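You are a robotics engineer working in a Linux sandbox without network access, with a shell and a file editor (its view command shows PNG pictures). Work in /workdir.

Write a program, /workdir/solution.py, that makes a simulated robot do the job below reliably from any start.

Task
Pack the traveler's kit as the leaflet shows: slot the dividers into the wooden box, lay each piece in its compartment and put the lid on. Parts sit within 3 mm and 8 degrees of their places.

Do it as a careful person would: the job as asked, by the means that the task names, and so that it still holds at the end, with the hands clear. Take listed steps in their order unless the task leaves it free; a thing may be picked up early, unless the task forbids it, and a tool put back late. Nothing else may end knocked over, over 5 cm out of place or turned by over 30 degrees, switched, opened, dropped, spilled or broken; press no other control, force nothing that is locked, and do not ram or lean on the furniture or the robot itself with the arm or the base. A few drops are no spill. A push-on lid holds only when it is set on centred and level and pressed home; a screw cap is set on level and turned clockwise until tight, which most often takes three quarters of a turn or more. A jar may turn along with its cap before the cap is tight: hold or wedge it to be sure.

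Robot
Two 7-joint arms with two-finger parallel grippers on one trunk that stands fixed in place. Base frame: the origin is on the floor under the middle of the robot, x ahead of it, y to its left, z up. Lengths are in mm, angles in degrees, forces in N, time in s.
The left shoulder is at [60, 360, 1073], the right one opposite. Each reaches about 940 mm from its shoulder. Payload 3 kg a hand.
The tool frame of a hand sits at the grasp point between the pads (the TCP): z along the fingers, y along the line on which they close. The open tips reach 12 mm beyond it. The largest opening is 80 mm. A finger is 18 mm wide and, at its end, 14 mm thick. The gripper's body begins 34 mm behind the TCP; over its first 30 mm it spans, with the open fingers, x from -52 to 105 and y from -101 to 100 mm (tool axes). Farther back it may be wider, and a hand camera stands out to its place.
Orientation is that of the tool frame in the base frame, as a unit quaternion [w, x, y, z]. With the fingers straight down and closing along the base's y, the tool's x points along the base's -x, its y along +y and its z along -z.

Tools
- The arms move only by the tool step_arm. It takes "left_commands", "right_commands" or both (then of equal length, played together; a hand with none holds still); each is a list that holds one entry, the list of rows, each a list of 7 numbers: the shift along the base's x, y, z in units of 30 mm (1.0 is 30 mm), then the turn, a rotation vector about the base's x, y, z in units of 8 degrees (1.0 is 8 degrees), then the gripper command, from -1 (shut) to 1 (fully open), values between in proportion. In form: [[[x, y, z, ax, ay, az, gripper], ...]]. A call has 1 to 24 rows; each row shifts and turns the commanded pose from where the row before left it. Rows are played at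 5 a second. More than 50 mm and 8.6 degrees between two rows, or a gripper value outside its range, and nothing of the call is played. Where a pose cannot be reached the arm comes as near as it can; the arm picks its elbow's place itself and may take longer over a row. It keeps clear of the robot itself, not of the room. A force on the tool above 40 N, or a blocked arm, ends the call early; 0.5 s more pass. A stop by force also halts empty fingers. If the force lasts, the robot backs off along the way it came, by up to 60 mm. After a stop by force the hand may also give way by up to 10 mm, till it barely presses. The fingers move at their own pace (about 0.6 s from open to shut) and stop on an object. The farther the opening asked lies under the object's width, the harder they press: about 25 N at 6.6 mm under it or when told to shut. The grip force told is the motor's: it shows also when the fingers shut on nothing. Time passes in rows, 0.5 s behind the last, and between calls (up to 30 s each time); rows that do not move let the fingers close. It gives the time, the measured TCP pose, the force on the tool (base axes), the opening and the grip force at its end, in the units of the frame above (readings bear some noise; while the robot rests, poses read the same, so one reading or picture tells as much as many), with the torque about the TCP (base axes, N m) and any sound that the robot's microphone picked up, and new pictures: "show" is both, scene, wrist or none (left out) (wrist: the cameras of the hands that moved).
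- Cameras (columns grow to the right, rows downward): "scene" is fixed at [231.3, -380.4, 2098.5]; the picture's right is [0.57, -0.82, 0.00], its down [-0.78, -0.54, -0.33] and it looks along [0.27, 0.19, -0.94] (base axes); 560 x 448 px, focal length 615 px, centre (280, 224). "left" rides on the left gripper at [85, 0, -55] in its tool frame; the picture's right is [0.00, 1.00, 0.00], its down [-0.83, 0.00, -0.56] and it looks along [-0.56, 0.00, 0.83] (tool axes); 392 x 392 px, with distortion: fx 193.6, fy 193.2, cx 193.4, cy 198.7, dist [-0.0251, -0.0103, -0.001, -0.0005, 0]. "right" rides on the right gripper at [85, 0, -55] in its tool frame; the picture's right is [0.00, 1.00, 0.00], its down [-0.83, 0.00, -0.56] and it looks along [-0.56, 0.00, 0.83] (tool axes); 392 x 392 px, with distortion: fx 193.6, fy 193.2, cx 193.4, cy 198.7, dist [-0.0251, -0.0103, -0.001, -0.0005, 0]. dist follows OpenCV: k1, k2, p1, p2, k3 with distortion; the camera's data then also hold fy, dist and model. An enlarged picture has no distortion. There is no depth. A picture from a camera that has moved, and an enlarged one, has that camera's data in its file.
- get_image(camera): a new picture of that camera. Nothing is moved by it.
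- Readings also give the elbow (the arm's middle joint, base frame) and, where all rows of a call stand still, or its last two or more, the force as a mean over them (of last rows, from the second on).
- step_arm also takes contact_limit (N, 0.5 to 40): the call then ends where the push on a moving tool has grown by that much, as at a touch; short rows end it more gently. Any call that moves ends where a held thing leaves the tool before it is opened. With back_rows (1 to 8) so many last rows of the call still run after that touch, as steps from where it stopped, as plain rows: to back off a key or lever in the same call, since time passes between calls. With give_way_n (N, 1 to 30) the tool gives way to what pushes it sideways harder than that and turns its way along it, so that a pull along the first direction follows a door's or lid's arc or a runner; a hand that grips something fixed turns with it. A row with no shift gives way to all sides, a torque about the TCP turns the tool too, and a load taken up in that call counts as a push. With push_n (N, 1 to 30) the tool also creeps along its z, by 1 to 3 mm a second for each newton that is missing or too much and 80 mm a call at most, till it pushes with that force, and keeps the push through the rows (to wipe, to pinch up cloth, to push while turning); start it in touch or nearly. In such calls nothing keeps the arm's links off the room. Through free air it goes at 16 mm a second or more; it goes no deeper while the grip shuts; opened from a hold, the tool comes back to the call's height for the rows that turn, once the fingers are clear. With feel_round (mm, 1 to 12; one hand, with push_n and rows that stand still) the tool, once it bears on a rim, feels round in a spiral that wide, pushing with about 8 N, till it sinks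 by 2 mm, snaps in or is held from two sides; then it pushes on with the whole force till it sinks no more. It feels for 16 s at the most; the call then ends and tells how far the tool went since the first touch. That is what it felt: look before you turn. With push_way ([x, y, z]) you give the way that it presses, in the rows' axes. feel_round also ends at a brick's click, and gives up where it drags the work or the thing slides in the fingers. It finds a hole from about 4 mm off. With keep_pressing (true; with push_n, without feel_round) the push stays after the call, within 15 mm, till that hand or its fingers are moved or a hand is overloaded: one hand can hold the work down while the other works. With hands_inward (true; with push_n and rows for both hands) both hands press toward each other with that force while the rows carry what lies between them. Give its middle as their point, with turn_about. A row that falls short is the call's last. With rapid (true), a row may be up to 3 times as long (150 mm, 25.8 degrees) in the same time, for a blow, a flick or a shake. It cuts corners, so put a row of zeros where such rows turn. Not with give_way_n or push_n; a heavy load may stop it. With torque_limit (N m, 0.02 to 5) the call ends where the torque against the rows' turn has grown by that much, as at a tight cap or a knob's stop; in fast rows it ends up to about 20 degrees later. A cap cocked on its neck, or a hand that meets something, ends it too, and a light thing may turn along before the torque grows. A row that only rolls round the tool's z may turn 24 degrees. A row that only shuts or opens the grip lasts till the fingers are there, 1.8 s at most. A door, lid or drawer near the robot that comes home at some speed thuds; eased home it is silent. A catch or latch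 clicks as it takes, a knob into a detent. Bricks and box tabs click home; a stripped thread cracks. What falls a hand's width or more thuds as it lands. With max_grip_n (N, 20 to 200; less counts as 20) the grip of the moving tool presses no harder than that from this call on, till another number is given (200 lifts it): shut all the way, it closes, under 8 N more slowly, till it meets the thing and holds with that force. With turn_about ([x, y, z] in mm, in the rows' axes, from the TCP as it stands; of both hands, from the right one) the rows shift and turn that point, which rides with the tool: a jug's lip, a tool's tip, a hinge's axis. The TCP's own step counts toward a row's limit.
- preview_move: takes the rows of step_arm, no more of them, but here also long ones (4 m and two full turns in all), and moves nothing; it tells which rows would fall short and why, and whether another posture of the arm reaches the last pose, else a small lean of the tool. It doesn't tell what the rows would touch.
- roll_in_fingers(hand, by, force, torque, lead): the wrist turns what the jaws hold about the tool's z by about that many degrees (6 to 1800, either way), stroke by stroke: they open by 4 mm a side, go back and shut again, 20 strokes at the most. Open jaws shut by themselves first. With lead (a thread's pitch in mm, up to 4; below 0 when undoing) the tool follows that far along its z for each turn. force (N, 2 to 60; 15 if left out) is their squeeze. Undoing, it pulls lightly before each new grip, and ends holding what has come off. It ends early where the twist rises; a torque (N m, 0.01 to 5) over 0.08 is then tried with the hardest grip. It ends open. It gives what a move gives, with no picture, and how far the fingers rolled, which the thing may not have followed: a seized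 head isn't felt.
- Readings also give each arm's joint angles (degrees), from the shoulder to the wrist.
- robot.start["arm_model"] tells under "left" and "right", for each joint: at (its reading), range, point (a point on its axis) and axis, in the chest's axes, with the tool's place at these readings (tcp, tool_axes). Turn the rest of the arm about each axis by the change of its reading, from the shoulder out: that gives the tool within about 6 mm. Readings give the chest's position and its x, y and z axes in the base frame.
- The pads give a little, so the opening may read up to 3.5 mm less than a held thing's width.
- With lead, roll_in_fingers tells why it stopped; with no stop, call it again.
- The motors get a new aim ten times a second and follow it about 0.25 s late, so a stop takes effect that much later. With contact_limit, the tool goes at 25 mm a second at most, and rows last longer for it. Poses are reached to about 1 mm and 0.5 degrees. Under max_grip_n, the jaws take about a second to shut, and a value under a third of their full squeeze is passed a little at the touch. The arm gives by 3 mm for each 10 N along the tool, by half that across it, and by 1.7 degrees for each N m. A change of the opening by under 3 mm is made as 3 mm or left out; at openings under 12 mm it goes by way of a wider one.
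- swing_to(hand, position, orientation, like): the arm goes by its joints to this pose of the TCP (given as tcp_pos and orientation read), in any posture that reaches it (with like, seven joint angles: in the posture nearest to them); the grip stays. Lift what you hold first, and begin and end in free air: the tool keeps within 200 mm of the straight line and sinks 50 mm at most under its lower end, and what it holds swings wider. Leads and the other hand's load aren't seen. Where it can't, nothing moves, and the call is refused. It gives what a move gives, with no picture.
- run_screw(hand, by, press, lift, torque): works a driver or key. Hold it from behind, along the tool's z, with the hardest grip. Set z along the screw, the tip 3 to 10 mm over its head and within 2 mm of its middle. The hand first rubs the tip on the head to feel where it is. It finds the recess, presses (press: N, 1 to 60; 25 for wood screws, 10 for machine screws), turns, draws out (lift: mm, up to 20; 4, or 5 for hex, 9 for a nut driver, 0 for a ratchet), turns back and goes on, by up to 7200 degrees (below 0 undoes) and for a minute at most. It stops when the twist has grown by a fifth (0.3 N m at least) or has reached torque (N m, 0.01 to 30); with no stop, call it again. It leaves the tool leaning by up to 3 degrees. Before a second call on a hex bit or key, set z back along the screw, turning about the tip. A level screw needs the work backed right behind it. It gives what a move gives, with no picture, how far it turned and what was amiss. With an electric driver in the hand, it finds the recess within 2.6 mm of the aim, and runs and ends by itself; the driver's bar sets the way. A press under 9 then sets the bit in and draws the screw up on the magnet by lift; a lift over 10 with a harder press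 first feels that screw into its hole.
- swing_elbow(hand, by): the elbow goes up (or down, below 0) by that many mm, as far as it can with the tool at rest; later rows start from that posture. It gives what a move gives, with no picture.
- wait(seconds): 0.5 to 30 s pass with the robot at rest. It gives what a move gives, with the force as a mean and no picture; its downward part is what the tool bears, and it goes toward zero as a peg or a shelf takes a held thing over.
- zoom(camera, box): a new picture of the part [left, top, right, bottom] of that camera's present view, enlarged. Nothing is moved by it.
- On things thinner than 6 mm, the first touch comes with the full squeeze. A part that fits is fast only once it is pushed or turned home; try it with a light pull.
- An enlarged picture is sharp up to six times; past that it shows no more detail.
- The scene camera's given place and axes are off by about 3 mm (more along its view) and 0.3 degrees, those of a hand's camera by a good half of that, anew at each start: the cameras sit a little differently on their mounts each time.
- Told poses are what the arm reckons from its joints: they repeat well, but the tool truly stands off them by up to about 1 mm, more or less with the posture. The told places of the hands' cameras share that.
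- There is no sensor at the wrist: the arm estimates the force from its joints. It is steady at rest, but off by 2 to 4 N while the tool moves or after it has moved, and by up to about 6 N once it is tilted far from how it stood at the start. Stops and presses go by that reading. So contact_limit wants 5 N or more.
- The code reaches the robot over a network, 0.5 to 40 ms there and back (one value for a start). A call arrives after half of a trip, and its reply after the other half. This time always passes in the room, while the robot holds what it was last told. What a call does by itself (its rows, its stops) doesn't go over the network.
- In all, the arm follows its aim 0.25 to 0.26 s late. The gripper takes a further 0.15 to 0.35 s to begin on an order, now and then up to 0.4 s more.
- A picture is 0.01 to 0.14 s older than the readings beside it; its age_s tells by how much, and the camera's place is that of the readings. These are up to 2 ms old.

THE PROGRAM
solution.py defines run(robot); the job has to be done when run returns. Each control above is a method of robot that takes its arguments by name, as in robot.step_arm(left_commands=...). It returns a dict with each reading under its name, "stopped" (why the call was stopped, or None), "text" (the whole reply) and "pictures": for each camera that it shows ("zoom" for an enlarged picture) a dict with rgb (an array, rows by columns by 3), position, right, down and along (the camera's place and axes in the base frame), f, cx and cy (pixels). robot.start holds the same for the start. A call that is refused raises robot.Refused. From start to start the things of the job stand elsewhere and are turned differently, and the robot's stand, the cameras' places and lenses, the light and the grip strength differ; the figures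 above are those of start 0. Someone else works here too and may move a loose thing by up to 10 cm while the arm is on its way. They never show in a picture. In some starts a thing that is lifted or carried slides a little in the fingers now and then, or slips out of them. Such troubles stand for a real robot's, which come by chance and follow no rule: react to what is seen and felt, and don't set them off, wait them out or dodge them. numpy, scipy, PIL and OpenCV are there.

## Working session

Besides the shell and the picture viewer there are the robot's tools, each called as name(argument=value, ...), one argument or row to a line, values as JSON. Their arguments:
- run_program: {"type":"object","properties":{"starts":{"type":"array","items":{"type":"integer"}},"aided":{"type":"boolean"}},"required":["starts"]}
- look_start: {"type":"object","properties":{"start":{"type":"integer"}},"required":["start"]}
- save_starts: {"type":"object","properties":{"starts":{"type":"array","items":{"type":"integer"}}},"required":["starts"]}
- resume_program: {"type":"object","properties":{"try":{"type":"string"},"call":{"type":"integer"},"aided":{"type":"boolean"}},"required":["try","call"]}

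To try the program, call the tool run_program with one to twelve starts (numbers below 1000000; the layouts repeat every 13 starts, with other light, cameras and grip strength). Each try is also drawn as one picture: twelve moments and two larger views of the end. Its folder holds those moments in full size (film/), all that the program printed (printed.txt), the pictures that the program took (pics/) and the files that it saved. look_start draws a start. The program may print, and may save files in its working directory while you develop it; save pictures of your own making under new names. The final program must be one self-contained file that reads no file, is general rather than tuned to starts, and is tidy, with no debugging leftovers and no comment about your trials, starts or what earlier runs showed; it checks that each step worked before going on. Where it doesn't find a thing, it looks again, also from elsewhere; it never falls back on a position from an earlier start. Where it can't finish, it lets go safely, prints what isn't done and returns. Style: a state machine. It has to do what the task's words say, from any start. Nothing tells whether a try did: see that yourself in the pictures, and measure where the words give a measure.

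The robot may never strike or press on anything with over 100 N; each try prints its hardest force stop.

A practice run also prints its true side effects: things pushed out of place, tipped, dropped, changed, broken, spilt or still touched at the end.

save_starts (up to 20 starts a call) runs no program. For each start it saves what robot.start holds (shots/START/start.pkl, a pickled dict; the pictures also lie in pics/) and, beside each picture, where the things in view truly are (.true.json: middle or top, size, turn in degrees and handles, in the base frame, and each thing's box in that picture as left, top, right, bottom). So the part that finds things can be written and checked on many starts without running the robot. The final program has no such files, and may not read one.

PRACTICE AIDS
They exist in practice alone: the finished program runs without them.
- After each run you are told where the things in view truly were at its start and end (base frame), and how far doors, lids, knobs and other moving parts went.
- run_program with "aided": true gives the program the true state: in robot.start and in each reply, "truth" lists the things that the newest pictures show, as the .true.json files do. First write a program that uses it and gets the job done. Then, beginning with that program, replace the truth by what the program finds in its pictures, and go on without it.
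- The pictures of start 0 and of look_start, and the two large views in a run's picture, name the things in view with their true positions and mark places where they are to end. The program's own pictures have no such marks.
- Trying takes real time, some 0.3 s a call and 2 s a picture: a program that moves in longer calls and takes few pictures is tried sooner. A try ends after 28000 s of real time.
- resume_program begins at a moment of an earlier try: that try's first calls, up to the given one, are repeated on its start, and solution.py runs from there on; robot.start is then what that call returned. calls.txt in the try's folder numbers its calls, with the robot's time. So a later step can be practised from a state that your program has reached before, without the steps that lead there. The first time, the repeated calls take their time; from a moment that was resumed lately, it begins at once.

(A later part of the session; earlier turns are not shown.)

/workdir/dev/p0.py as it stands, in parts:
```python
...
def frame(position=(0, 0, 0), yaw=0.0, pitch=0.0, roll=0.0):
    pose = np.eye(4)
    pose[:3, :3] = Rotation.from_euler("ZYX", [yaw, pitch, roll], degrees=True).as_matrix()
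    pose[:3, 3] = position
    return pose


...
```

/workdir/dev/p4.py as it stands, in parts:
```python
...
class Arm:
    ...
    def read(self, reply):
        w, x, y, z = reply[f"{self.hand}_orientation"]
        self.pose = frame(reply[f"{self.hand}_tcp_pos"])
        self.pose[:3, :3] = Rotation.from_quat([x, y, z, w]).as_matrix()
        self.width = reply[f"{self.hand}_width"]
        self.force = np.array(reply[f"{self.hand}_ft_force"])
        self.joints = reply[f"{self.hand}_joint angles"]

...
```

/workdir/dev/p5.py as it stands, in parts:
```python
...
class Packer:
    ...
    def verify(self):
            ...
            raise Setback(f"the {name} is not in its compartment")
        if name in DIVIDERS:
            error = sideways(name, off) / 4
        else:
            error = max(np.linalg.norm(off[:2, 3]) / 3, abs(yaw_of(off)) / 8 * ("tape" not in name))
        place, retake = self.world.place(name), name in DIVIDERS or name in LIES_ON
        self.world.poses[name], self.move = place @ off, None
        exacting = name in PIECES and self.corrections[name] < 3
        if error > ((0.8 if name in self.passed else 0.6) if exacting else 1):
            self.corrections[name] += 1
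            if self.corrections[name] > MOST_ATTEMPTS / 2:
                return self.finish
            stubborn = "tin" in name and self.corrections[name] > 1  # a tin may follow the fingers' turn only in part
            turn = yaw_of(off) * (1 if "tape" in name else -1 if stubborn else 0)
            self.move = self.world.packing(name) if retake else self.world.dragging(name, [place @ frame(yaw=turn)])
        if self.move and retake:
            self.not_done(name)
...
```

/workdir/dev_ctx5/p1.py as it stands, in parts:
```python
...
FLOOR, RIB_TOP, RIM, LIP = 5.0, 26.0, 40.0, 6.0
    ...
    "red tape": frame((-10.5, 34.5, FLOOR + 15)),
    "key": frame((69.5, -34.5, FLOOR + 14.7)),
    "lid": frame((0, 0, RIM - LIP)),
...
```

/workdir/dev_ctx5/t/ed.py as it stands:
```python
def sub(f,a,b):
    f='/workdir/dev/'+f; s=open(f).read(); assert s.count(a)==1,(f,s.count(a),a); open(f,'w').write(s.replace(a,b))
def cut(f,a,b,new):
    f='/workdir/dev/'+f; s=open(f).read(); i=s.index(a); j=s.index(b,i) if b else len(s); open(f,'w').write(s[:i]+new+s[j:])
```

View /workdir/view/b.png

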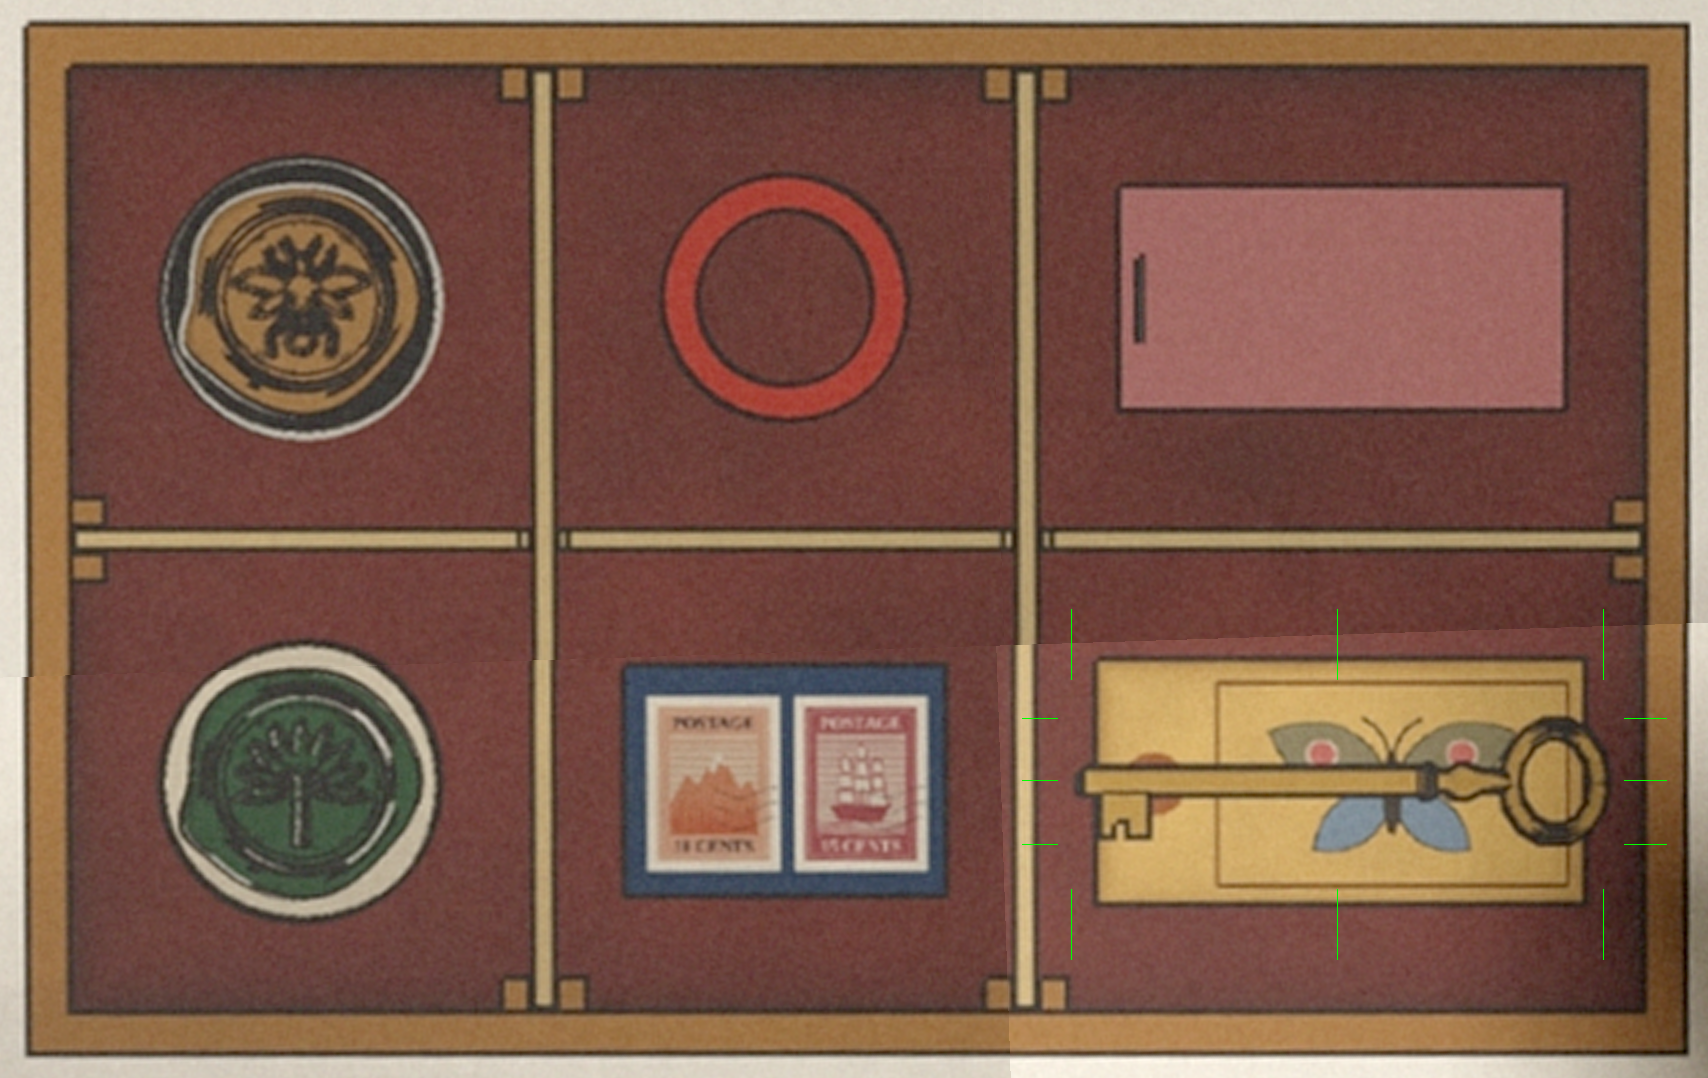

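```bash
cd /workdir && cp -r dev dev_ctx6 && python3 - <<'E'
exec(open('/workdir/dev/t/ed.py').read())
sub('p1.py','frame((69.5, -34.5, FLOOR + 14.7))','frame((69, -34.5, FLOOR + 14.7))')
sub('p5.py','(0.8 if name in self.passed else 0.6)','(0.75 if name in self.passed else 0.6)')
E
cat dev/p2.py
```

```text
# ----------------------------------------------------------------------------------- seeing

CAMERA_PLACE = np.array([85.0, 0.0, -55.0])
CAMERA_AXES = np.array([[0, 1, 0], [-0.8264, 0, -0.5632], [-0.5632, 0, 0.8264]])
GREY = np.array([-0.02, -0.11])
GAMMA = 1.5
HUES = {  # hue, its tolerance, least and greatest saturation, in log colour ratios
    "red": (-5, 13, 0.7, 9), "pink": (15, 17, 0.27, 0.72), "wood": (-50, 26, 0.17, 9),
    "yellow": (-67, 11, 0.3, 9), "green": (-145, 18, 0.22, 9), "teal": (180, 17, 0.3, 9),
    "blue": (130, 24, 0.2, 9),
}


def soft_step(value, width):
    return np.clip(0.5 + value / (2 * width), 0, 1)


def hand_blocks(opening):
    """The gripper's body and fingers as blocks (x, y, length, width, bottom, top) in the tool frame."""
    layers = ((-0.3, 15.5, -5, 13), (1, 25, -18, -5), (7, 35, -36, -18))
    return [block(68, 220, -34, bottom=-76)] + [block(21, outer - inner, high, 0, side * (opening + inner + outer) / 2, low)
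                                                for side in (-1, 1) for inner, outer, low, high in layers]


def blocked(eye, points, pose, blocks):
    """Which of the points the blocks at this pose hide from the eye."""
    back = inverse(pose)
    eye, rays = apply(back, eye), apply(back, points) - apply(back, eye)
    rays = np.where(np.abs(rays) < 1e-6, 1e-6, rays)
    hidden = np.zeros(len(points), bool)
    for x, y, length, width, bottom, top in blocks:
        first = (np.array([x - length / 2, y - width / 2, bottom]) - eye) / rays
        second = (np.array([x + length / 2, y + width / 2, top]) - eye) / rays
        enter, leave = np.minimum(first, second).max(1), np.maximum(first, second).min(1)
        hidden |= (enter + 0.003 < leave) & (enter < 0.993) & (leave > 0)
    return hidden


def in_sight(tool, points, screens):
    """Which points the camera would see, past the (pose, blocks) screens, with the hand at this pose."""
    local = (apply(inverse(tool), points) - CAMERA_PLACE) @ CAMERA_AXES.T
    seen = (np.abs(local[:, :2]) < 0.9 * local[:, 2:]).all(1)
    for pose, blocks in [(tool, hand_blocks(20)), *screens]:
        seen &= ~blocked(apply(tool, CAMERA_PLACE), points, pose, blocks)
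    return seen


class View:
    """An enlarged picture of a hand camera, with the state of that hand."""

    def __init__(self, picture, tool, opening, mount):
        self.tool, self.opening, self.mount = tool, opening, mount
        self.screens = [(tool, hand_blocks(opening))]
        self.told = np.eye(4)
        self.told[:3] = np.array([picture[k] for k in ("right", "down", "along", "position")]).T
        self.focal, self.centre = picture["f"], np.array([picture["cx"], picture["cy"]]) - 0.5
        light = np.log(cv2.GaussianBlur(picture["rgb"].astype(np.float32), (0, 0), 0.7) + 12)
        self.tones = np.dstack([light.mean(2), light[..., 0] - light[..., 1], light[..., 2] - light[..., 1]])
        self.size = np.array(self.tones.shape[1::-1])
        plain = self.tones[np.linalg.norm(self.tones[..., 1:] - GREY, axis=-1) < 0.16]
        self.grey = np.median(plain, axis=0) if len(plain) > 5000 else np.float32([4.8, *GREY])

    def camera(self, mount=None):
        """The camera's pose, corrected by how it truly sits on its mount."""
        seat = self.tool @ frame(CAMERA_PLACE)
        return seat @ (self.mount if mount is None else mount) @ inverse(seat) @ self.told

    def project(self, points, mount=None):
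        local = apply(inverse(self.camera(mount)), points)
        return self.focal * local[:, :2] / np.maximum(local[:, 2:], 1e-3) + self.centre

    def shows(self, points, screens=()):
        """Which points lie in the picture, clear of the hand and of the (pose, blocks) screens."""
        pixels = self.project(points)
        seen = ((pixels > 3) & (pixels < self.size - 4)).all(1)
        for pose, blocks in [*self.screens, *screens]:
            seen[seen] = ~blocked(self.camera()[:3, 3], points[seen], pose, blocks)
        return seen

    def sample(self, pixels, image=None):
        image = self.tones if image is None else image
        count = pixels.size // 2
        rows = np.resize(np.clip(pixels, -9, 9999).astype(np.float32), (count // 1000 + 1, 1000, 2))
        values = cv2.remap(image, rows, None, cv2.INTER_LINEAR, borderMode=cv2.BORDER_REPLICATE)
        return values.reshape(-1, *image.shape[2:])[:count].reshape(pixels.shape[:-1] + image.shape[2:])

    def colour(self, name):
        """For each pixel, how much it is of that colour, from 0 to 1."""
        chroma = self.tones[..., 1:] - self.grey[1:]
        saturation = np.linalg.norm(chroma, axis=-1)
        if name in HUES:
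            hue, tolerance, least, most = HUES[name]
            off = np.abs(wrap(np.degrees(np.arctan2(chroma[..., 1], chroma[..., 0])) - hue))
            return soft_step(tolerance - off, 5) * soft_step(np.minimum(saturation - least, most - saturation), 0.06)
        return soft_step(0.2 - saturation, 0.05) * soft_step(self.tones[..., 0] - self.grey[0] - 0.25, 0.1)


def edge_profiles(view, pixels, normals, reach, brass):
    """How sharply the picture changes along each normal, and its brightness, at every half pixel within reach.

    Brass glints, so there only a change to a deeper yellow counts.
    """
    steps = np.arange(-reach - 1, reach + 1.1, 0.5)
    across = pixels[:, None] + steps[:, None] * normals[:, None]
    along = normals[:, None, ::-1] * [1, -1]
    tones = sum(view.sample(across + side * along) for side in (-1.5, 0, 1.5)) / 3
    change = (tones[:, 4:] - tones[:, :-4]) * np.float32([1.0, 1.3, 1.3])
    change = np.maximum(-1.5 * change[..., 2], 0) if brass else np.linalg.norm(change, axis=-1)
    return np.stack([np.maximum(change - 0.8 * cv2.blur(change, (21, 1)), 0), tones[:, 2:-2, 0], change], -1)


def facing(edges, eye):
    sight = unit(eye - edges[:, :3])
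    return np.maximum((edges[:, 6:9] * sight).sum(1), (edges[:, 9:] * sight).sum(1)) > 0.06


def edge_evidence(views, edges, place, values, screens, radius, brass):
    """Edge profiles at the model's visible edge points, and how each value shifts these points."""
    profiles, slopes = [], []
    for view in views:
        pose, mount = place(view, values)
        points = apply(pose, edges[:, :3])
        keep = facing(edges, apply(inverse(pose), view.camera()[:3, 3])) & view.shows(points, screens(pose))
        if not keep.any():
            continue
        pixels = view.project(points[keep], mount)
        tangents = view.project(apply(pose, edges[keep, :3] + 0.1 * edges[keep, 3:6]), mount) - pixels
        normals = unit(tangents)[:, ::-1] * [1, -1]
        columns = []
        for nudge in np.eye(len(values)) * 0.01:
            pose, mount = place(view, values + nudge)
            columns.append(((view.project(apply(pose, edges[keep, :3]), mount) - pixels) * normals).sum(1) / 0.01)
        slopes.append(np.column_stack(columns))
        profiles.append(edge_profiles(view, pixels, normals, radius, brass))
    if not slopes:
        return np.zeros(0), np.zeros(0)
    return np.vstack(profiles), np.vstack(slopes)


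def best_shift(profiles, slopes, ranges):
    """The change of the values, within their ranges, that lays most model points on edges."""
    random = np.random.default_rng(0)
    strength = profiles / (profiles + 0.06)
    count, middle = len(profiles), profiles.shape[1] // 2
    scale = np.minimum(np.sqrt((slopes ** 2).mean(0)) * ranges, middle / 2)
    trials = random.uniform(-1, 1, (2500, len(ranges)))
    trials[0] = 0
    for blur in np.geomspace(max(scale.max() / 10, 1.0), 0.6, 5):
        smooth = cv2.GaussianBlur(strength, (0, 1), 2 * blur)
        index = np.rint(2 * (trials * ranges) @ slopes.T).astype(int) + middle
        scores = smooth[np.arange(count), np.clip(index, 0, 2 * middle)].mean(1)
        best = trials[np.argsort(-scores)[:60]]
        spread = random.normal(size=(1200, len(ranges))) * np.minimum(blur / np.maximum(scale, 1e-6), 0.4)
        trials = np.clip(np.vstack([best, np.tile(best, (20, 1)) + spread]), -1, 1)
    return best[0] * ranges


def align(views, edges, place, ranges, screens=lambda pose: (), brass=False):
    """Finds the values for which place(view, values) -> (pose, mount) lays the edges on the pictures.

    Returns them with the share of the visible edge points that the pictures bear out.
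    """
    ranges = np.asarray(ranges, float)
    values = np.zeros(len(ranges))
    for radius, share in ((60, 1.0), (24, 0.25)):
        profiles, slopes = edge_evidence(views, edges, place, values, screens, radius, brass)
        if len(slopes) < 10:
            return values, 0.0
        values += best_shift(profiles[..., 0], slopes, share * ranges)
    for radius in (3, 2, 2):
        profiles, slopes = edge_evidence(views, edges, place, values, screens, radius, brass)
        if len(slopes) < 10:
            return values, 0.0
        sharpness, light, change = profiles.transpose(2, 0, 1)
        strength = sharpness.max(1) / (sharpness.max(1) + 0.06)
        change = change * np.exp(GAMMA * (light - light[:, :1]))  # in log tones an edge shifts to its dark side
        peaks = np.maximum(change - 0.7 * change.max(1, keepdims=True), 0) + 1e-9
        offsets = peaks @ np.linspace(-radius, radius, peaks.shape[1]) / peaks.sum(1)
        change = np.zeros(len(values))
        for _ in range(4):
            weights = strength ** 2 / (1 + ((offsets - slopes @ change) / 0.6) ** 2)
            stiffness = 4 / ranges ** 2
            change = np.linalg.solve(slopes.T @ (slopes * weights[:, None]) + np.diag(stiffness),
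                                     slopes.T @ (weights * offsets) - stiffness * values)
        values += change
    scale = views[0].focal / np.linalg.norm((views[0].camera() - place(views[0], values)[0])[:3, 3])
    borne = (np.abs(offsets - slopes @ change) < np.clip(0.55 * scale, 1, 1.5)) & (strength > 0.33)
    stakes = slopes[:, :2] ** 2
    return values, float(min(borne.mean(), 2 * (borne @ stakes / stakes.sum(0)).min()))


CELL = 2.0
CORNER = np.array([480.0, -720.0])
SHAPE = (280, 560)


def cell_points(z):
    return at_height(grid(np.arange(SHAPE[0]), np.arange(SHAPE[1])) * CELL + CORNER, z)


def cells_of(points):
    """The index of the cells in which the points lie."""
    cells = np.rint((points[..., :2] - CORNER) / CELL).astype(int).clip(0, np.array(SHAPE) - 1)
    return cells[..., 0], cells[..., 1]


def paint(raster, outline, value, corner=CORNER, cell=CELL):
    corners = np.rint((outline[:, :2] - corner)[:, ::-1] / cell * 16).astype(np.int32)
    return cv2.fillPoly(raster, [corners], float(value), shift=4)


def footprint(name, pose, margin=0.0):
    return apply(pose, at_height(KINDS[name].outline(margin), 0))[:, :2]


def corners_of(name, pose):
    outline = KINDS[name].outline()
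    return apply(pose, np.vstack([at_height(outline, 0), at_height(outline, KINDS[name].size[2])]))


def colour_map(views, colour, z):
    """How much of that colour the pictures show in each cell of the level plane at z."""
    points = cell_points(z)
    total, count = np.zeros((2, len(points)), np.float32)
    for view in views:
        seen = view.shows(points)
        total[seen] += view.sample(view.project(points[seen]), view.colour(colour))
        count += seen
    return (total / np.maximum(count, 1)).reshape(SHAPE)


def search(views, kind, allowed, base=TABLE):
    """The level pose, with its middle in an allowed cell, at which the patches match best, and the match."""
    maps = {colour: colour_map(views, colour, base + kind.face) for colour in {p[1] for p in kind.patches}}
    half = int(max(np.linalg.norm(p[0], axis=1).max() for p in kind.patches) / CELL) + 2
    best = (-np.inf, None)
    for yaw in np.arange(0, kind.turn, 3 if kind.size[0] > 100 else 7.5) if kind.turn else [0.0]:
        match = 0
        for colour, plane in maps.items():
            weights = np.zeros((2 * half + 1,) * 2, np.float32)
            for outline, _, weight in [p for p in kind.patches if p[1] == colour]:
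                paint(weights, apply(frame(yaw=yaw), at_height(outline, 0)), weight, -half * CELL)
            for weight in set(np.unique(weights)) - {0}:
                weights[weights == weight] /= (weights == weight).sum()
            match = match + cv2.filter2D(plane, -1, weights, borderType=cv2.BORDER_CONSTANT)
        match = np.where(allowed, match, -9)
        cell = np.unravel_index(match.argmax(), SHAPE)
        if match[cell] > best[0]:
            best = float(match[cell]), frame((*(CORNER + CELL * np.array(cell)), base), yaw)
    return best[1], best[0]


def border(plane, starts, yaws, sideways):
    """The line through one of the starts past which the plane's value rises most.

    It is given as a pose whose x points across the line, at one of the yaws.
    """
    best = (-np.inf, None)
    for yaw in yaws:
        offsets = apply(frame(yaw=yaw), grid([-10, -6, -2, 2, 6, 10], sideways, [0]))[:, :2]
        values = plane[cells_of(starts[:, None] + offsets)].reshape(len(starts), 2, -1).mean(2)
        rise = values[:, 1] - values[:, 0]
        if rise.max() > best[0]:
            best = float(rise.max()), frame((*starts[rise.argmax()], TABLE), yaw)
    return best[1]


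def box_model(fittings):
    """The edges and blocks of the box with these dividers in it."""
    edges, blocks = [KINDS["box"].edges], list(WALLS)
    for name in fittings:
        place, length = PLACES[name], KINDS[name].size[0]
        top = rim(oblong(length, 3), 22, 4).reshape(-1, 4, 3) @ place[:3, :3].T
        edges.append(top.reshape(-1, 12) + np.pad(place[:3, 3], (0, 9)))
        blocks.append(block(*np.abs(place[:2, :2] @ (length, 3)), FLOOR + 22, *place[:2, 3]))
    return np.vstack(edges), blocks


def fit(views, name, pose, shift=4.0, turn=4.0, rise=0.0, lean=0.0, screens=(), fittings=()):
    """The pose near the given one that fits the pictures best, and how well it does.

    shift and lean may be pairs: along and across the thing, and lengthwise and sideways.
    """
    edges, own = box_model(fittings) if name == "box" else (KINDS[name].edges, [])
    ranges = np.array([*np.broadcast_to(shift, 2), rise, turn, *np.broadcast_to(lean, 2)], float)
    middle = frame((0, 0, KINDS[name].face))

    def place(_, values):
        change = np.zeros(6)
        change[ranges > 0] = values
        return pose @ middle @ frame(change[:3], *change[3:]) @ inverse(middle), None

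    values, quality = align(views, edges, place, ranges[ranges > 0], lambda at: [(at, own), *screens], name == "key")
    return place(None, values)[0], quality


def fit_held(views, name, tool, held):
    """Like fit for a thing in the jaws, where it can only slide and pivot between the pads. Poses are the tool's."""
    ranges = [6, 6, 6, 1.2, 4 if name == "lid" else 0.5]

    def place(_, values):
        return tool @ frame((values[0], values[3], values[1]), 0, values[2]) @ held @ frame(yaw=values[4]), None

    values, quality = align(views, KINDS[name].edges, place, ranges, brass=name == "key")
    return inverse(tool) @ place(None, values)[0], quality


def rummage(views, name, start, ground, screens):
    """The pose and fit of a thing that fell from the start pose onto the ground, given as a height for each cell."""
    kind, start = KINDS[name], laid_on(0, start)
    tries = []
    if name in DIVIDERS or name == "key":
        for x, y in grid((-16, 0, 16), (-32, -16, 0, 16, 32)):
            spot = start @ frame((x, y, 0))
            heights = ground[cells_of(apply(spot, grid(span(-0.4, 0.4, 0.03) * kind.size[0], [0], [0])))]
            for guess in (shifted(spot, z * UP) for z in {heights.min(), heights.max()}):
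                tries.append(fit(views, name, guess, 9, 10, 4, (6, 0), screens))
                if name in DIVIDERS:
                    tries.append(fit(views, name, guess @ frame((0, 11, 1.5), roll=90), (9, 4), 6, 9, (10, 12), screens))
    if name not in DIVIDERS:
        near = paint(np.zeros(SHAPE, np.uint8), disc(220, *start[:2, 3]), 1) > 0
        for base in TABLE + np.array([0, 10, 22, 38]):
            guess = search(views, kind, near, base)[0]
            tries.append(fit(views, name, guess, 7, 8 if kind.turn else 0, 7, (12, 0 if name == "key" else 12), screens))
    return max(tries, key=lambda found: found[1])


def end_sign(views, name, pose):
    """Above 0 if the pictures show the thing lying this way round, below 0 if the other way."""
    def evidence(at):
        if name == "stamp box":  # the stamp at +x is the bluer one
            lines = [grid(span(5, 16, 1), span(-9, 9, 1), [16])]
            measure = lambda tones: tones[:, 2].mean() + 0.5 * tones[:, 1].mean()
        else:
            lines = KINDS[name].marks
            measure = lambda tones: np.abs(tones[4:] - 2 * tones[2:-2] + tones[:-4]).mean()
        screens = [(at, WALLS)] if name == "box" else []
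        values = [measure(view.sample(view.project(apply(at, line)))) for view in views for line in lines
                  if view.shows(apply(at, line), screens).all()]
        return np.mean(values) if values else np.nan
    return float(np.nan_to_num(evidence(pose) - evidence(pose @ frame(yaw=180))))


def seal_turn(view, pose):
    """By how much a tin's seal is turned from this pose, told by the lobes of its wax."""
    rays = heading(np.arange(360))[:, None] * np.arange(18.8, 14, -0.1)[:, None] + (0, 0, 13.7)
    tones = view.sample(view.project(apply(pose, rays.reshape(-1, 3)))).reshape(360, -1, 3)
    saturation = np.linalg.norm(tones[..., 1:] - view.grey[1:], axis=-1)
    wax = np.maximum.accumulate(saturation > np.percentile(saturation, [15, 85]).mean(), axis=1)
    likeness = np.fft.rfft(wax.sum(1)) * np.fft.rfft(SEAL).conj()
    likeness[:3] = 0  # size, centring and slant say nothing about the turn
    return float(np.fft.irfft(likeness).argmax())


def seal_relief(view, pose, radius):
    """The lines pressed into a tin's seal, as seen from straight above and nearly free of the lighting."""
    steps = span(-radius, radius, 0.2)
    tones = view.sample(view.project(apply(pose, grid(steps, steps, [15])))).reshape(len(steps), -1, 3)
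    slope = np.sqrt((cv2.Sobel(tones, -1, 1, 0) ** 2 + cv2.Sobel(tones, -1, 0, 1) ** 2).sum(-1))
    slope /= slope + cv2.GaussianBlur(slope, (0, 0), 4) + 1e-6
    return cv2.GaussianBlur(slope, (0, 0), 1) - cv2.GaussianBlur(slope, (0, 0), 3)


def seal_slip(first, second):
    """By how much a held tin has turned between two sightings, each a view and the tin's pose in the tool frame."""
    def relief(view, held, turn, radius):
        return seal_relief(view, view.tool @ held @ frame(yaw=turn), radius)

    now = relief(*second, 0, 12)
    return max(range(-12, 13), key=lambda turn: cv2.matchTemplate(now, relief(*first, -turn, 9), cv2.TM_CCOEFF_NORMED).max())


def identify(views, name, pose, shift, screens=()):
    """Like fit, but also finds which way round the thing lies."""
    if "tin" in name:
        for _ in range(2):
            pose, _ = fit(views, name, pose, shift, 0, screens=screens)
            pose = pose @ frame(yaw=seal_turn(views[0], pose))
        return fit(views, name, pose, 2, 0, screens=screens)
    if name == "key":
        tries = [fit(views, name, pose @ frame(yaw=yaw), shift, 8, screens=screens) for yaw in (0, 180)]
        return fit(views, name, max(tries, key=lambda found: found[1])[0], 3, 2, screens=screens)
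    pose, quality = fit(views, name, pose, shift, 6 if KINDS[name].turn else 0, screens=screens)
    if (KINDS[name].marks or name == "stamp box") and end_sign(views, name, pose) < 0:
        pose = pose @ frame(yaw=180)
    return pose, quality


def calibrate(views, name, pose):
    """From pictures of one thing with the hand turned differently: its pose and how the camera truly sits."""
    def place(_, values):
        return pose @ frame((*values[:2], 0), values[2]), frame(values[3:6], *values[6:])

    own = WALLS if name == "box" else []
    values, quality = align(views, KINDS[name].edges, place, [5, 5, 2, 7, 7, 7, 0.5, 0.5, 0.5], lambda at: [(at, own)])
    return *place(None, values), quality
```

```bash
cd /workdir && cat dev/p3.py
```

```text
# --------------------------------------------------------------------------------- planning

SHOULDERS = {"left": np.array([60.0, 360.0, 1073.0]), "right": np.array([60.0, -360.0, 1073.0])}
UPPER_ARM, FOREARM, ELBOW_CRANK = 326.5, 392.5, 12.1
WRIST_OFFSET, HAND_LENGTH = 88.0, 207.0
WRIST_MIDDLE, WRIST_RANGE = {"left": 45.0, "right": -45.0}, 164.0
FINGERS_DOWN = np.diag([-1.0, 1.0, -1.0])
TIP, PAD = 12.0, 5.0
WALL_GAP = 20.0  # between the table and the wall on its right
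EASY_LEAN = 18.0  # close in, a stronger lean straightens the wrist, which then rolls freely

HOLDS = {  # how far the fingertips reach down from a thing's top, and how far over its place it is let go
    "bee tin": (9, 10), "tree tin": (9, 10), "teal tape": (7, 6), "red tape": (8, 1),
    "stamp box": (6, 9), "pink tickets": (6, 9), "manila tags": (6, 12), "key": (7, 5),
    **{name: (11, 0) for name in DIVIDERS},
}


def upright(x, y, z, yaw):
    pose = frame((x, y, z), yaw)
    pose[:3, :3] = pose[:3, :3] @ FINGERS_DOWN
    return pose


def tool_poses(tips, yaws, tilts=0.0):
    """Poses with the pads over the tips and their lowest edge at that height; tilt is about the closing line."""
    yaws, tilts, _ = np.broadcast_arrays(np.atleast_1d(yaws), tilts, np.atleast_2d(tips)[:, 0])
    tools = np.tile(np.eye(4), (len(yaws), 1, 1))
    turns = Rotation.from_euler("ZY", np.column_stack([yaws, -tilts]), degrees=True)
    tools[:, :3, :3] = turns.as_matrix() @ FINGERS_DOWN
    tools[:, :3, 3] = tips - PAD * tools[:, :3, 2] * [1, 1, 0]
    tools[:, 2, 3] += -TIP * tools[:, 2, 2] + 9 * np.abs(tools[:, 2, 0])
    return tools


def twist_of(tools):
    """How far the tools are turned about the vertical, whatever their lean."""
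    return np.degrees(np.arctan2(-tools[..., 1, 0] - tools[..., 0, 1], tools[..., 1, 1] - tools[..., 0, 0]))


def swing_of(tool):
    """The tool's lean as a level rotation vector."""
    return unit(np.cross(tool[:3, 2], UP)) * lean_of(tool)


def eased(tool, lean):
    """The pose set more upright, so that it leans by no more than that."""
    tool = tool.copy()
    tool[:3, :3] = rotation_matrix(-unit(swing_of(tool)) * max(lean_of(tool) - lean, 0)) @ tool[:3, :3]
    return tool


def winding(hand, tools):
    """About how far the last joint is turned from the middle of its range."""
    return wrap(bearing(hand, tools[..., :3, 3]) - twist_of(tools) - WRIST_MIDDLE[hand])


def wrist_of(hand, tools):
    """The wrist, with the elbow up: its centre, its turn from the middle of its range, its roll and its bend."""
    axis = tools[..., :3, 2]
    flange = tools[..., :3, 3] - HAND_LENGTH * axis - SHOULDERS[hand]
    forearm = unit(flange * [1, 1, 0])
    for share in (1, 0.6, 0.6, 0.6, 0):
        out = unit(forearm - (forearm * axis).sum(-1, keepdims=True) * axis)
        centre = flange - WRIST_OFFSET * out
        far = np.linalg.norm(centre, axis=-1, keepdims=True)
        droop = np.arccos(np.clip((far ** 2 + FOREARM ** 2 - UPPER_ARM ** 2) / (2 * far * FOREARM), -1, 1))
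        slope = np.arcsin(centre[..., 2:] / far) - droop - np.radians(ELBOW_CRANK)
        ahead = unit(centre * [1, 1, 0])
        forearm = forearm + share * (ahead * np.cos(slope) + UP * np.sin(slope) - forearm)
    turn = np.degrees(np.arctan2((out * tools[..., :3, 1]).sum(-1), -(out * tools[..., :3, 0]).sum(-1)))
    roll = np.degrees(np.arccos(np.clip((np.cross(axis, out) * np.cross(ahead, UP)).sum(-1), -1, 1)))
    bend = np.degrees(np.arctan2((forearm * out).sum(-1), (forearm * axis).sum(-1)))
    return centre + SHOULDERS[hand], wrap(turn - WRIST_MIDDLE[hand]), roll, bend


def strain(hand, tools, spare=0.0):
    """How hard the poses are for the arm: 0 where they are easy, infinite where they are out of its range."""
    centre, turn, roll, bend = wrist_of(hand, tools)
    slack = UPPER_ARM + FOREARM - np.linalg.norm(centre - SHOULDERS[hand], axis=-1)
    play = np.where(np.abs(winding(hand, tools)) < 170, WRIST_RANGE - np.abs(turn), 0)
    cost = np.maximum(1 - slack / 15, 0) + np.maximum(1 - play / 60, 0) + np.maximum(1 - bend / 15, 0) + roll / 100
    return np.where((slack > 1 + spare) & (play > 10 + spare + roll / 3) & (roll < 50), cost, np.inf)


def hand_points(opening):
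    """Points on the surface of the hand, in the tool frame."""
    def shell(x, y, z):
        points = grid(span(*x, 6), span(*y, 6), span(*z, 6))
        return points[np.isin(points[:, 0], x) | np.isin(points[:, 1], y) | (points[:, 2] == z[1])]

    finger = grid(span(-9, 9, 4.5), span(0, 1, 0.34), span(-34, TIP, 4))
    finger[:, 1] = opening / 2 + finger[:, 1] * (14.3 + 0.6 * np.maximum(-3.7 - finger[:, 2], 0))
    link = [at_height(disc(96), z) for z in (-110, -150, -210)]
    return np.vstack([finger, finger * [1, -1, 1], shell((-22, 22), (-101, 101), (-76, -34)),
                      shell((-52, -22), (-16, 16), (-80, -44)), shell((22, 108), (-22, 22), (-80, -45)),
                      grid([-30, 30], [-98, 98], [-90, -110]), grid([-25, 25], [-95], [-110, -150]), *link])


def clear(relief, hand, tools, opening):
    """Which poses keep the hand and the wrist above the relief."""
    def above(points):
        return (points[..., 2] > relief[cells_of(points)]).all(-1)

    points = hand_points(opening) @ tools[:, :3, :3].transpose(0, 2, 1) + tools[:, None, :3, 3]
    centre, _, _, bend = wrist_of(hand, tools)
    radii = np.where(bend[:, None] < 11, (62, 170, 62), 62)  # a straight wrist may roll far out to the side
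    return above(points) & above(centre[:, None] + radii[:, None] * unit(grid([-1, 0, 1], [-1, 0, 1], [-1, 0])))


@dataclass
class Move:
    """One way to move a thing: where the tool takes it and where it leaves it."""
    hand: str
    take: np.ndarray
    leave: np.ndarray
    opening: float
    cost: float


class World:
    """Where the things were last seen, and what the arms can do with them from there."""

    def __init__(self, poses, borders):
        self.poses, self.borders = poses, borders
        points = cell_points(TABLE)
        past = {side: apply(inverse(pose), points)[:, 0].reshape(SHAPE) for side, pose in borders.items()}
        self.inset = -np.max(list(past.values()), axis=0)
        self.wall = borders["right"][1, 3] - WALL_GAP
        self.room = np.float32(TABLE + 1 + np.clip(1.5 * (past["far"] + 4), 0, 300) + 999 * (past["right"] > WALL_GAP - 5))

    def having(self, **poses):
        """A copy in which some things stand elsewhere, or with None are gone."""
        other = copy.copy(self)
        other.poses = {name: pose for name, pose in {**self.poses, **poses}.items() if pose is not None}
        return other

    def without(self, *names):
        return self.having(**dict.fromkeys(names))

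    def place(self, name):
        return self.poses["box"] @ PLACES[name]

    def relief(self, margin):
        """For each cell, the height that the hand has to keep above."""
        solids = []
        for name, pose in self.poses.items():
            for x, y, length, width, bottom, top in KINDS[name].blocks:
                grown = length + 2 * margin, width + 2 * margin
                outline = disc(grown[0]) if KINDS[name].round else oblong(*grown, x, y)
                corners = apply(pose, np.vstack([at_height(outline, bottom), at_height(outline, top)]))
                solids.append((corners[:, 2].max() + 2, cv2.convexHull(np.float32(corners[:, :2]))[:, 0]))
        relief = np.zeros(SHAPE, np.float32)
        for top, outline in sorted(solids, key=lambda solid: solid[0]):
            paint(relief, outline, top)
        return np.maximum(relief, self.room)

    def effort(self, hand, tools, opening, spare=0.0):
        """The strain of the poses, raised where the hand passes close to something and infinite where it hits."""
        cost = strain(hand, tools, spare)
        for margin, penalty in ((2.5 + spare / 2, np.inf), (7, 0.7)):
            open_ones = np.flatnonzero(np.isfinite(cost))
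            if len(open_ones):
                cost[open_ones[~clear(self.relief(margin), hand, tools[open_ones], opening)]] += penalty
        return cost

    def packing(self, name, spare=(0.0, 0.0)):
        """The best way to take a thing straight to its place in the box, or None; spare is for each end of it."""
        holds, opening = packing_holds(name)
        takes = (np.array([self.poses[name] @ frame(yaw=yaw) for yaw in own_turns(name)])[:, None] @ holds).reshape(-1, 4, 4)
        leaves = np.tile(self.place(name) @ holds, (len(takes) // len(holds), 1, 1))
        under = [LIES_ON[name]] if name in LIES_ON and inside(self.poses["box"], self.poses[name]) else []
        ground = self.poses[name][2, 3] + max(KINDS[name].size[2] - 6.5, 0) if under else TABLE
        takes[:, 2, 3] += np.maximum(ground + 1.2 - lowest_tip(takes), 0)
        moves = []
        for hand in hands_for(name):
            cost = self.without(*self.poses).effort(hand, leaves, opening, spare[1]) + np.abs(takes[:, 2, 0]) * 5
            open_ones = np.isfinite(cost)
            cost[open_ones] += self.without(name, *under).effort(hand, takes[open_ones], opening, spare[0])
            best = cost.argmin()
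            moves += [Move(hand, takes[best], leaves[best], opening, cost[best])] * bool(np.isfinite(cost[best]))
        return min(moves, key=lambda move: move.cost, default=None)

    def fetching(self, name, spare=0.0):
        """The ways to take a piece off the table, however awkward, as (cost, tool, opening, twist), best first.

        twist is how far the closing jaws will turn the piece.
        """
        kind, pose, ways = KINDS[name], self.poses[name], []
        length, width, height = kind.size
        if kind.round:
            sides = [(np.arange(0, 360, 10), 0, length + 10, (-5, 0, 5))]
        elif name == "key":
            sides = [(np.array([0, 180]), 0, 22, (-8, 0, 8))]
        else:
            sides = [(turn + np.array([0, 180]), twist,
                      across / np.cos(np.radians(twist)) + 18 * np.tan(np.radians(abs(twist))) + 10,
                      span(-along / 2 + 11, along / 2 - 11, 12) if twist == 0 else (-5, 0, 5))
                     for turn, along, across in ((0, length, width), (90, width, length))
                     for twist in (0, -12, 12, -24, 24, -36, 36)]
        others = self.without(name)
        for turns, twist, opening, offsets in sides:
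            if opening > 80:
                continue
            turn, tilt, offset, depth = grid(turns + twist, np.arange(-45, 46, 3), offsets, (0, 4)).T
            tip = max(pose[2, 3] + height - 13, TABLE + 2.5) if name != "key" else max(pose[2, 3] - 2, TABLE + 1.2)
            tips = at_height(pose[:2, 3] + offset[:, None] * heading(yaw_of(pose) + turn)[:, :2], tip)
            tips[:, 2] += depth * (name != "key")
            tools = tool_poses(tips, yaw_of(pose) + turn, tilt)
            cost = np.abs(tilt) / 12 + np.abs(offset) / (6 if kind.round else 20) + depth / 8 + abs(twist) / 12
            cost += strain("right", tools, spare)
            chosen = np.argsort(cost)[:500]
            chosen = chosen[np.isfinite(cost[chosen])]
            cost = cost[chosen] + others.effort("right", tools[chosen], opening, spare)
            ways += [(c, tool, opening, twist) for c, tool in zip(cost, tools[chosen]) if np.isfinite(c)]
        return sorted(ways, key=lambda way: way[0])

    def staging(self, name, later=None):
        """A way to move a piece to a free spot from which it can be packed, or None.

        later is the box's pose to come, whose way there has to stay free.
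        """
        ways = self.fetching(name)
        if not ways:
            return None
        cost, take, opening, twist = ways[0]
        squared = self.poses[name] @ frame(yaw=twist)
        leave = eased(take, max(EASY_LEAN, lean_of(take) - 24))  # the piece then comes down edge first
        lowest = min(corners_of(name, leave @ inverse(take) @ squared)[:, 2].min(), lowest_tip(leave) - 1.5)
        grasp = inverse(frame((*squared[:2, 3], lowest), yaw_of(squared))) @ leave
        others = self.without(name)
        then = others if later is None else others.having(box=later)
        free = np.uint8((others.relief(0) < TABLE + 2) & (self.inset > 0))
        for pose in [] if later is None else between(self.poses["box"], later):
            paint(free, footprint("box", pose), 0)
        room = cv2.distanceTransform(free, cv2.DIST_L2, 5)[::5, ::5].ravel() * CELL - KINDS[name].size[0] / 2
        spots = cell_points(TABLE).reshape(*SHAPE, 3)[::5, ::5].reshape(-1, 3)
        far = np.linalg.norm(spots[:, :2] - SHOULDERS["right"][:2], axis=1)
        merit = np.minimum(room, 45) - 0.05 * np.linalg.norm(spots - self.poses[name][:3, 3], axis=1)
        merit[(room < 14) | (far > 785) | (far < 570 + 7 * lean_of(leave)) | (spots[:, 1] > 0)] = -np.inf
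        for _ in range(90):
            spot = spots[merit.argmax()]
            if not np.isfinite(merit.max()):
                break
            merit[np.linalg.norm(spots - spot, axis=1) < 20] = -np.inf
            turns = np.array([0, -15, 15, -30, 30] + ([] if lean_of(take) > 10 else [-60, 60, -90, 90, -135, 135]))
            turns = turns + bearing("right", spot) - bearing("right", take[:3, 3])
            poses = np.array([frame(spot, yaw_of(squared) + turn) for turn in turns])
            leaves = poses @ grasp
            costs = others.effort("right", leaves, opening, 3) + np.arange(len(turns)) * 0.05
            for i in np.argsort(costs)[:4]:
                if np.isfinite(costs[i]) and then.having(**{name: poses[i]}).packing(name, (5, 0)):
                    return Move("right", take, leaves[i], opening, cost + costs[i])
        return None

    def dragging(self, name, goals, finger=0):
        """The best way to draw a piece by its top, with the fingertips, to one of the goals, or None.

        With finger 1 or -1 only that one presses on it, and the hand stays off to the side.
        """
        pose = self.poses[name]
        astride = name == LIES_ON["key"] and inside(self.poses["box"], pose)  # the fingers may have to pass the key
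        others = self.without(name, *["key"] * astride)
        opening = 60 if finger else 20 if astride or "tin" in name else 14
        tips = finger * (opening / 2 + np.array([0, 14])) if finger else (-21, 21)
        yaws, tilts = grid(np.arange(0, 360, 180 if astride else 15), np.arange(0, 41, 5)).T
        takes = tool_poses((0, 0, 0), yaw_of(pose) + yaws)
        outwards = tilts[:, None] * heading(bearing("right", pose[:3, 3]) - 90)
        takes[:, :3, :3] = rotation_matrix(outwards) @ takes[:, :3, :3]
        corners = grid([-9, 9], tips, [TIP]) @ takes[:, :3, :3].transpose(0, 2, 1)
        lowest = corners[..., 2:] < corners[..., 2:].min(1, keepdims=True) + 1
        takes[:, :3, 3] = apply(pose, (0, 0, KINDS[name].size[2])) - (corners * lowest).sum(1) / lowest.sum(1)
        cost = tilts / 12 + others.effort("right", takes, opening)
        takes, cost = takes[np.isfinite(cost)], cost[np.isfinite(cost)]
        for goal in goals if len(takes) else ():
            halfway, leaves = (at @ inverse(pose) @ takes for at in between(pose, goal, 3)[1:])
            total = cost + sum(others.effort("right", tools, opening) for tools in (halfway, leaves)) / 2
            total[np.abs(winding("right", takes) - winding("right", leaves)) > 190] = np.inf
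            best = total.argmin()
            if np.isfinite(total[best]):
                return Move("right", takes[best], leaves[best], opening, total[best])
        return None

    def pulling(self, name):
        """A way to draw a piece that the jaws can't get round out into the open, or None."""
        pose = self.poses[name]
        taken = (self.without(name).relief(3) > TABLE + 2) | (self.inset < 0)
        room = cv2.distanceTransform(np.uint8(~taken), cv2.DIST_L2, 5) * CELL
        ranked = []
        for length, way in grid((30, 45, 70, 100, 140), np.arange(0, 360, 10)):
            goal = shifted(pose, length * heading(way))
            ahead = [footprint(name, at) for at in between(pose, goal, 8)[1:]]
            far = reach_to(goal)
            if not taken[cells_of(np.array(ahead))].any() and far < max(reach_to(pose) - 15, 780):
                space = min(room[cells_of(goal[:2, 3])], 80) + min(goal[1, 3] - self.wall, 140)
                ranked.append((length / 3 + max(far - 780, 0) - space, length, goal))
        ranked.sort(key=lambda entry: entry[0])
        goals = [goal for i, (_, length, goal) in enumerate(ranked) if sum(e[1] == length for e in ranked[:i]) < 3]
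        return self.dragging(name, goals) or self.dragging(name, goals, 1) or self.dragging(name, goals, -1)

    def blocker(self, name):
        """A loose piece that has to go before this thing can be moved, or None."""
        box, place = self.poses["box"], self.poses[name][:3, 3]
        loose = [other for other in PIECES if other != name and other in self.poses and not inside(box, self.poses[other])]
        loose.sort(key=lambda other: np.linalg.norm(self.poses[other][:3, 3] - place) + 200 * (other == "key"))
        for count in range(1, len(loose) + 1):
            then = self.without(*loose[:count])
            if then.packing(name) or name in PIECES and (then.staging if then.fetching(name) else then.pulling)(name):
                return next((other for other in loose[count - 1::-1] if self.fetching(other)), None)
        return None

    def sliding(self, goal):
        """The best way to pull the box by a wall to the goal, or None."""
        box = self.poses["box"]
        spots = [(x, 70.5 * side, 0) for x in (-80, -40, 0, 40, 80) for side in (-1, 1)]
        spots += [(115.5 * side, y, 90) for y in (-35, 0, 35) for side in (-1, 1)]
        spots = np.vstack([spots, spots + np.array([0, 0, 180])])
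        holds = tool_poses(at_height(spots[:, :2], RIM - 11), spots[:, 2])
        takes, leaves = box @ holds, goal @ holds
        pull = unit(leaves[:, :2, 3] - takes[:, :2, 3])
        arm = takes[:, :2, 3] - box[:2, 3]
        cost = np.abs(arm[:, 0] * pull[:, 1] - arm[:, 1] * pull[:, 0]) / 60 + np.linalg.norm(arm, axis=1) / 100
        cost += self.without("box").effort("right", takes, 24) + self.without("box").effort("right", leaves, 24)
        cost[np.abs(winding("right", takes) - winding("right", leaves)) > 120] = np.inf
        best = cost.argmin()
        return Move("right", takes[best], leaves[best], 24, cost[best]) if np.isfinite(cost[best]) else None

    def peephole(self, hand, over, held):
        """A pose of the hand, near the one over the box, from which its camera sees the box past the held lid."""
        edges = rim(KINDS["box"].outline(), RIM, 4)

        def merit(tool):
            corners = corners_of("lid", tool @ held)
            if np.isinf(self.effort(hand, tool[None], KNOB, 3)) or (corners[:, 2] < self.room[cells_of(corners)] + 15).any():
                return -1
            seen = in_sight(tool, apply(self.poses["box"], edges[:, :3]), [(tool @ held, KINDS["lid"].blocks)])
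            return min(*(seen @ np.abs(edges[:, 3:5])), 20)

        ways = grid((110, 150), bearing(hand, over[:3, 3]) + np.array([180, 150, 210, 120, 240, 90, 270]))
        return max((shifted(over, length * heading(way)) for length, way in ways), key=merit)

    def serves(self, names, spare=0.0):
        """Whether, with the box where it is, each of these things can be got to its place."""
        return (all(self.packing(name, (0, spare)) for name in names if name not in PIECES)
                and not self.hindered(names, spare))

    def hindered(self, names, spare=0.0):
        """The pieces among these that can't be taken or can't be laid in, whatever other pieces are cleared away."""
        def able(name):
            laying = strain("right", self.place(name) @ packing_holds(name)[0], spare).min()
            alone = self.without(*(other for other in PIECES if other != name))
            return np.isfinite(laying) and (alone.packing(name) or alone.fetching(name) or alone.pulling(name))
        return [name for name in names if name in PIECES and not able(name)]

    def box_goal(self, names):
        """Where to pull the box so that it serves these things, with the pieces to clear away first, or None."""
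        box = self.poses["box"]
        steps = grid(np.arange(-152, 81, 8), np.arange(-140, 141, 10), np.arange(-45, 46, 5))
        goals = np.tile(box, (len(steps), 1, 1))
        goals[:, :3, :3] = Rotation.from_euler("z", steps[:, 2], degrees=True).as_matrix() @ box[:3, :3]
        goals[:, :2, 3] += steps[:, :2]
        way = np.linalg.norm(steps[:, :2], axis=1)
        cost = way / 100 + np.abs(steps[:, 2]) / 50 + 0.5 * (way > 47) + 0.5 * (np.abs(steps[:, 2]) > 27)
        for name in names:
            holds = packing_holds(name)[0]
            starts = np.array([self.poses[name] @ frame(yaw=yaw) @ holds for yaw in own_turns(name)])
            open_ones = np.flatnonzero(np.isfinite(cost))
            least = np.full(len(open_ones), np.inf)
            for hand in hands_for(name):
                for hold in holds[np.isfinite(strain(hand, starts)).any(0) | (name in PIECES)]:
                    leaves = goals[open_ones] @ (PLACES[name] @ hold)
                    least = np.minimum(least, strain(hand, leaves, 5) + 5 * abs(hold[2, 0]))
            cost[open_ones] += least * (0.5 if name == "lid" else 0.15)
        steps, goals, cost = (array[np.isfinite(cost)] for array in (steps, goals, cost))
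        corners = goals[:, None, :3, :3] @ at_height(KINDS["box"].outline(), 0)[..., None]
        cost[self.inset[cells_of(corners[..., 0] + goals[:, None, :3, 3])].min(1) < 12] = np.inf
        in_way = {name: swept(box, steps, name, pose) for name, pose in self.poses.items()
                  if name != "box" and not inside(box, pose)}
        for name, hit in in_way.items():
            cost[hit] += 1.5 if name in PIECES and name != "key" and self.fetching(name) else np.inf
        for _ in range(60):
            if not len(cost) or not np.isfinite(cost.min()):
                break
            best = cost.argmin()
            cleared = [name for name, hit in in_way.items() if hit[best]]
            then = self.having(box=goals[best], **dict.fromkeys(cleared))
            rest = [name for name in names if name not in cleared]
            if all(then.packing(name, (3, 3)) for name in rest if name not in PIECES):
                stuck = then.hindered(rest, 3)
                if "key" not in stuck and all(self.fetching(name) for name in stuck) and self.without(*cleared).sliding(goals[best]):
                    return goals[best], cleared + stuck
            cost[(np.abs(steps - steps[best]) < (9, 11, 6)).all(1)] = np.inf
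        return None


def bearing(hand, points):
    way = points - SHOULDERS[hand]
    return np.degrees(np.arctan2(way[..., 1], way[..., 0]))


def reach_to(pose):
    return float(np.linalg.norm(pose[:2, 3] - SHOULDERS["right"][:2]))


def lowest_tip(tools):
    return tools[..., 2, 3] + TIP * tools[..., 2, 2] - 9 * np.abs(tools[..., 2, 0])


def inside(box, pose):
    return bool((np.abs(apply(inverse(box), pose[:3, 3])[:2]) < (118, 73)).all())


def between(start, end, count=6):
    turn = wrap(yaw_of(end) - yaw_of(start))
    return [frame(start[:3, 3] + share * (end[:3, 3] - start[:3, 3]), yaw_of(start) + share * turn)
            for share in np.linspace(0, 1, count)]


def swept(box, steps, name, pose):
    """For each step (x, y, turn) of the box, whether it comes too close to that thing on its way."""
    points = apply(pose, rim(KINDS[name].outline(), 0, 8)[:, :3])[:, :2] - box[:2, 3]
    points = np.vstack([points, footprint(name, pose)[:4] - box[:2, 3]])

    def gap(moved):
        way = heading(yaw_of(box) + moved[:, 2])
        x, y = (points - moved[:, None, :2]).transpose(2, 0, 1)
        along, across = x * way[:, :1] + y * way[:, 1:2], y * way[:, :1] - x * way[:, 1:2]
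        return np.maximum(np.abs(along) - 118.5, np.abs(across) - 73.5).min(1)

    least = min(8.0, gap(np.zeros((1, 3)))[0] - 1.5)
    return np.any([gap(steps * share) < least for share in (0.15, 0.3, 0.5, 0.75, 1)], axis=0)


def hands_for(name):
    return ("left", "right") if name == "lid" else ("right",)


def own_turns(name):
    """The turns that leave a thing looking the same."""
    if "tape" in name:
        return np.arange(0, 360, 15)
    return (0, 180) if "short" in name or name == "lid" else (0,)


def packing_holds(name):
    """The tool poses, in a thing's own frame, with which it can be set into the box, and the opening for them."""
    length, width, height = KINDS[name].size
    if name == "lid":
        yaws, tilts = grid(np.arange(0, 360, 10), (0, -8, -16, -22, -28, -34)).T
        return tool_poses((0, 0, KNOB_TOP - 16), yaws, tilts), KNOB + 16
    tip = height - HOLDS[name][0]
    if name in DIVIDERS:
        yaws, tilts = grid((0, 180), (0, -6, 6, -12, -18)).T
        return tool_poses(heading(yaws) * (86 - length / 2) + (0, 0, tip), yaws, tilts), 16
    if KINDS[name].round:
        return tool_poses((0, 0, tip), (45, 135, 225, 315)), length + 10
    return tool_poses((1 if name == "key" else 0, 0, tip), (0, 180)), 14 if name == "key" else width + 10
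```

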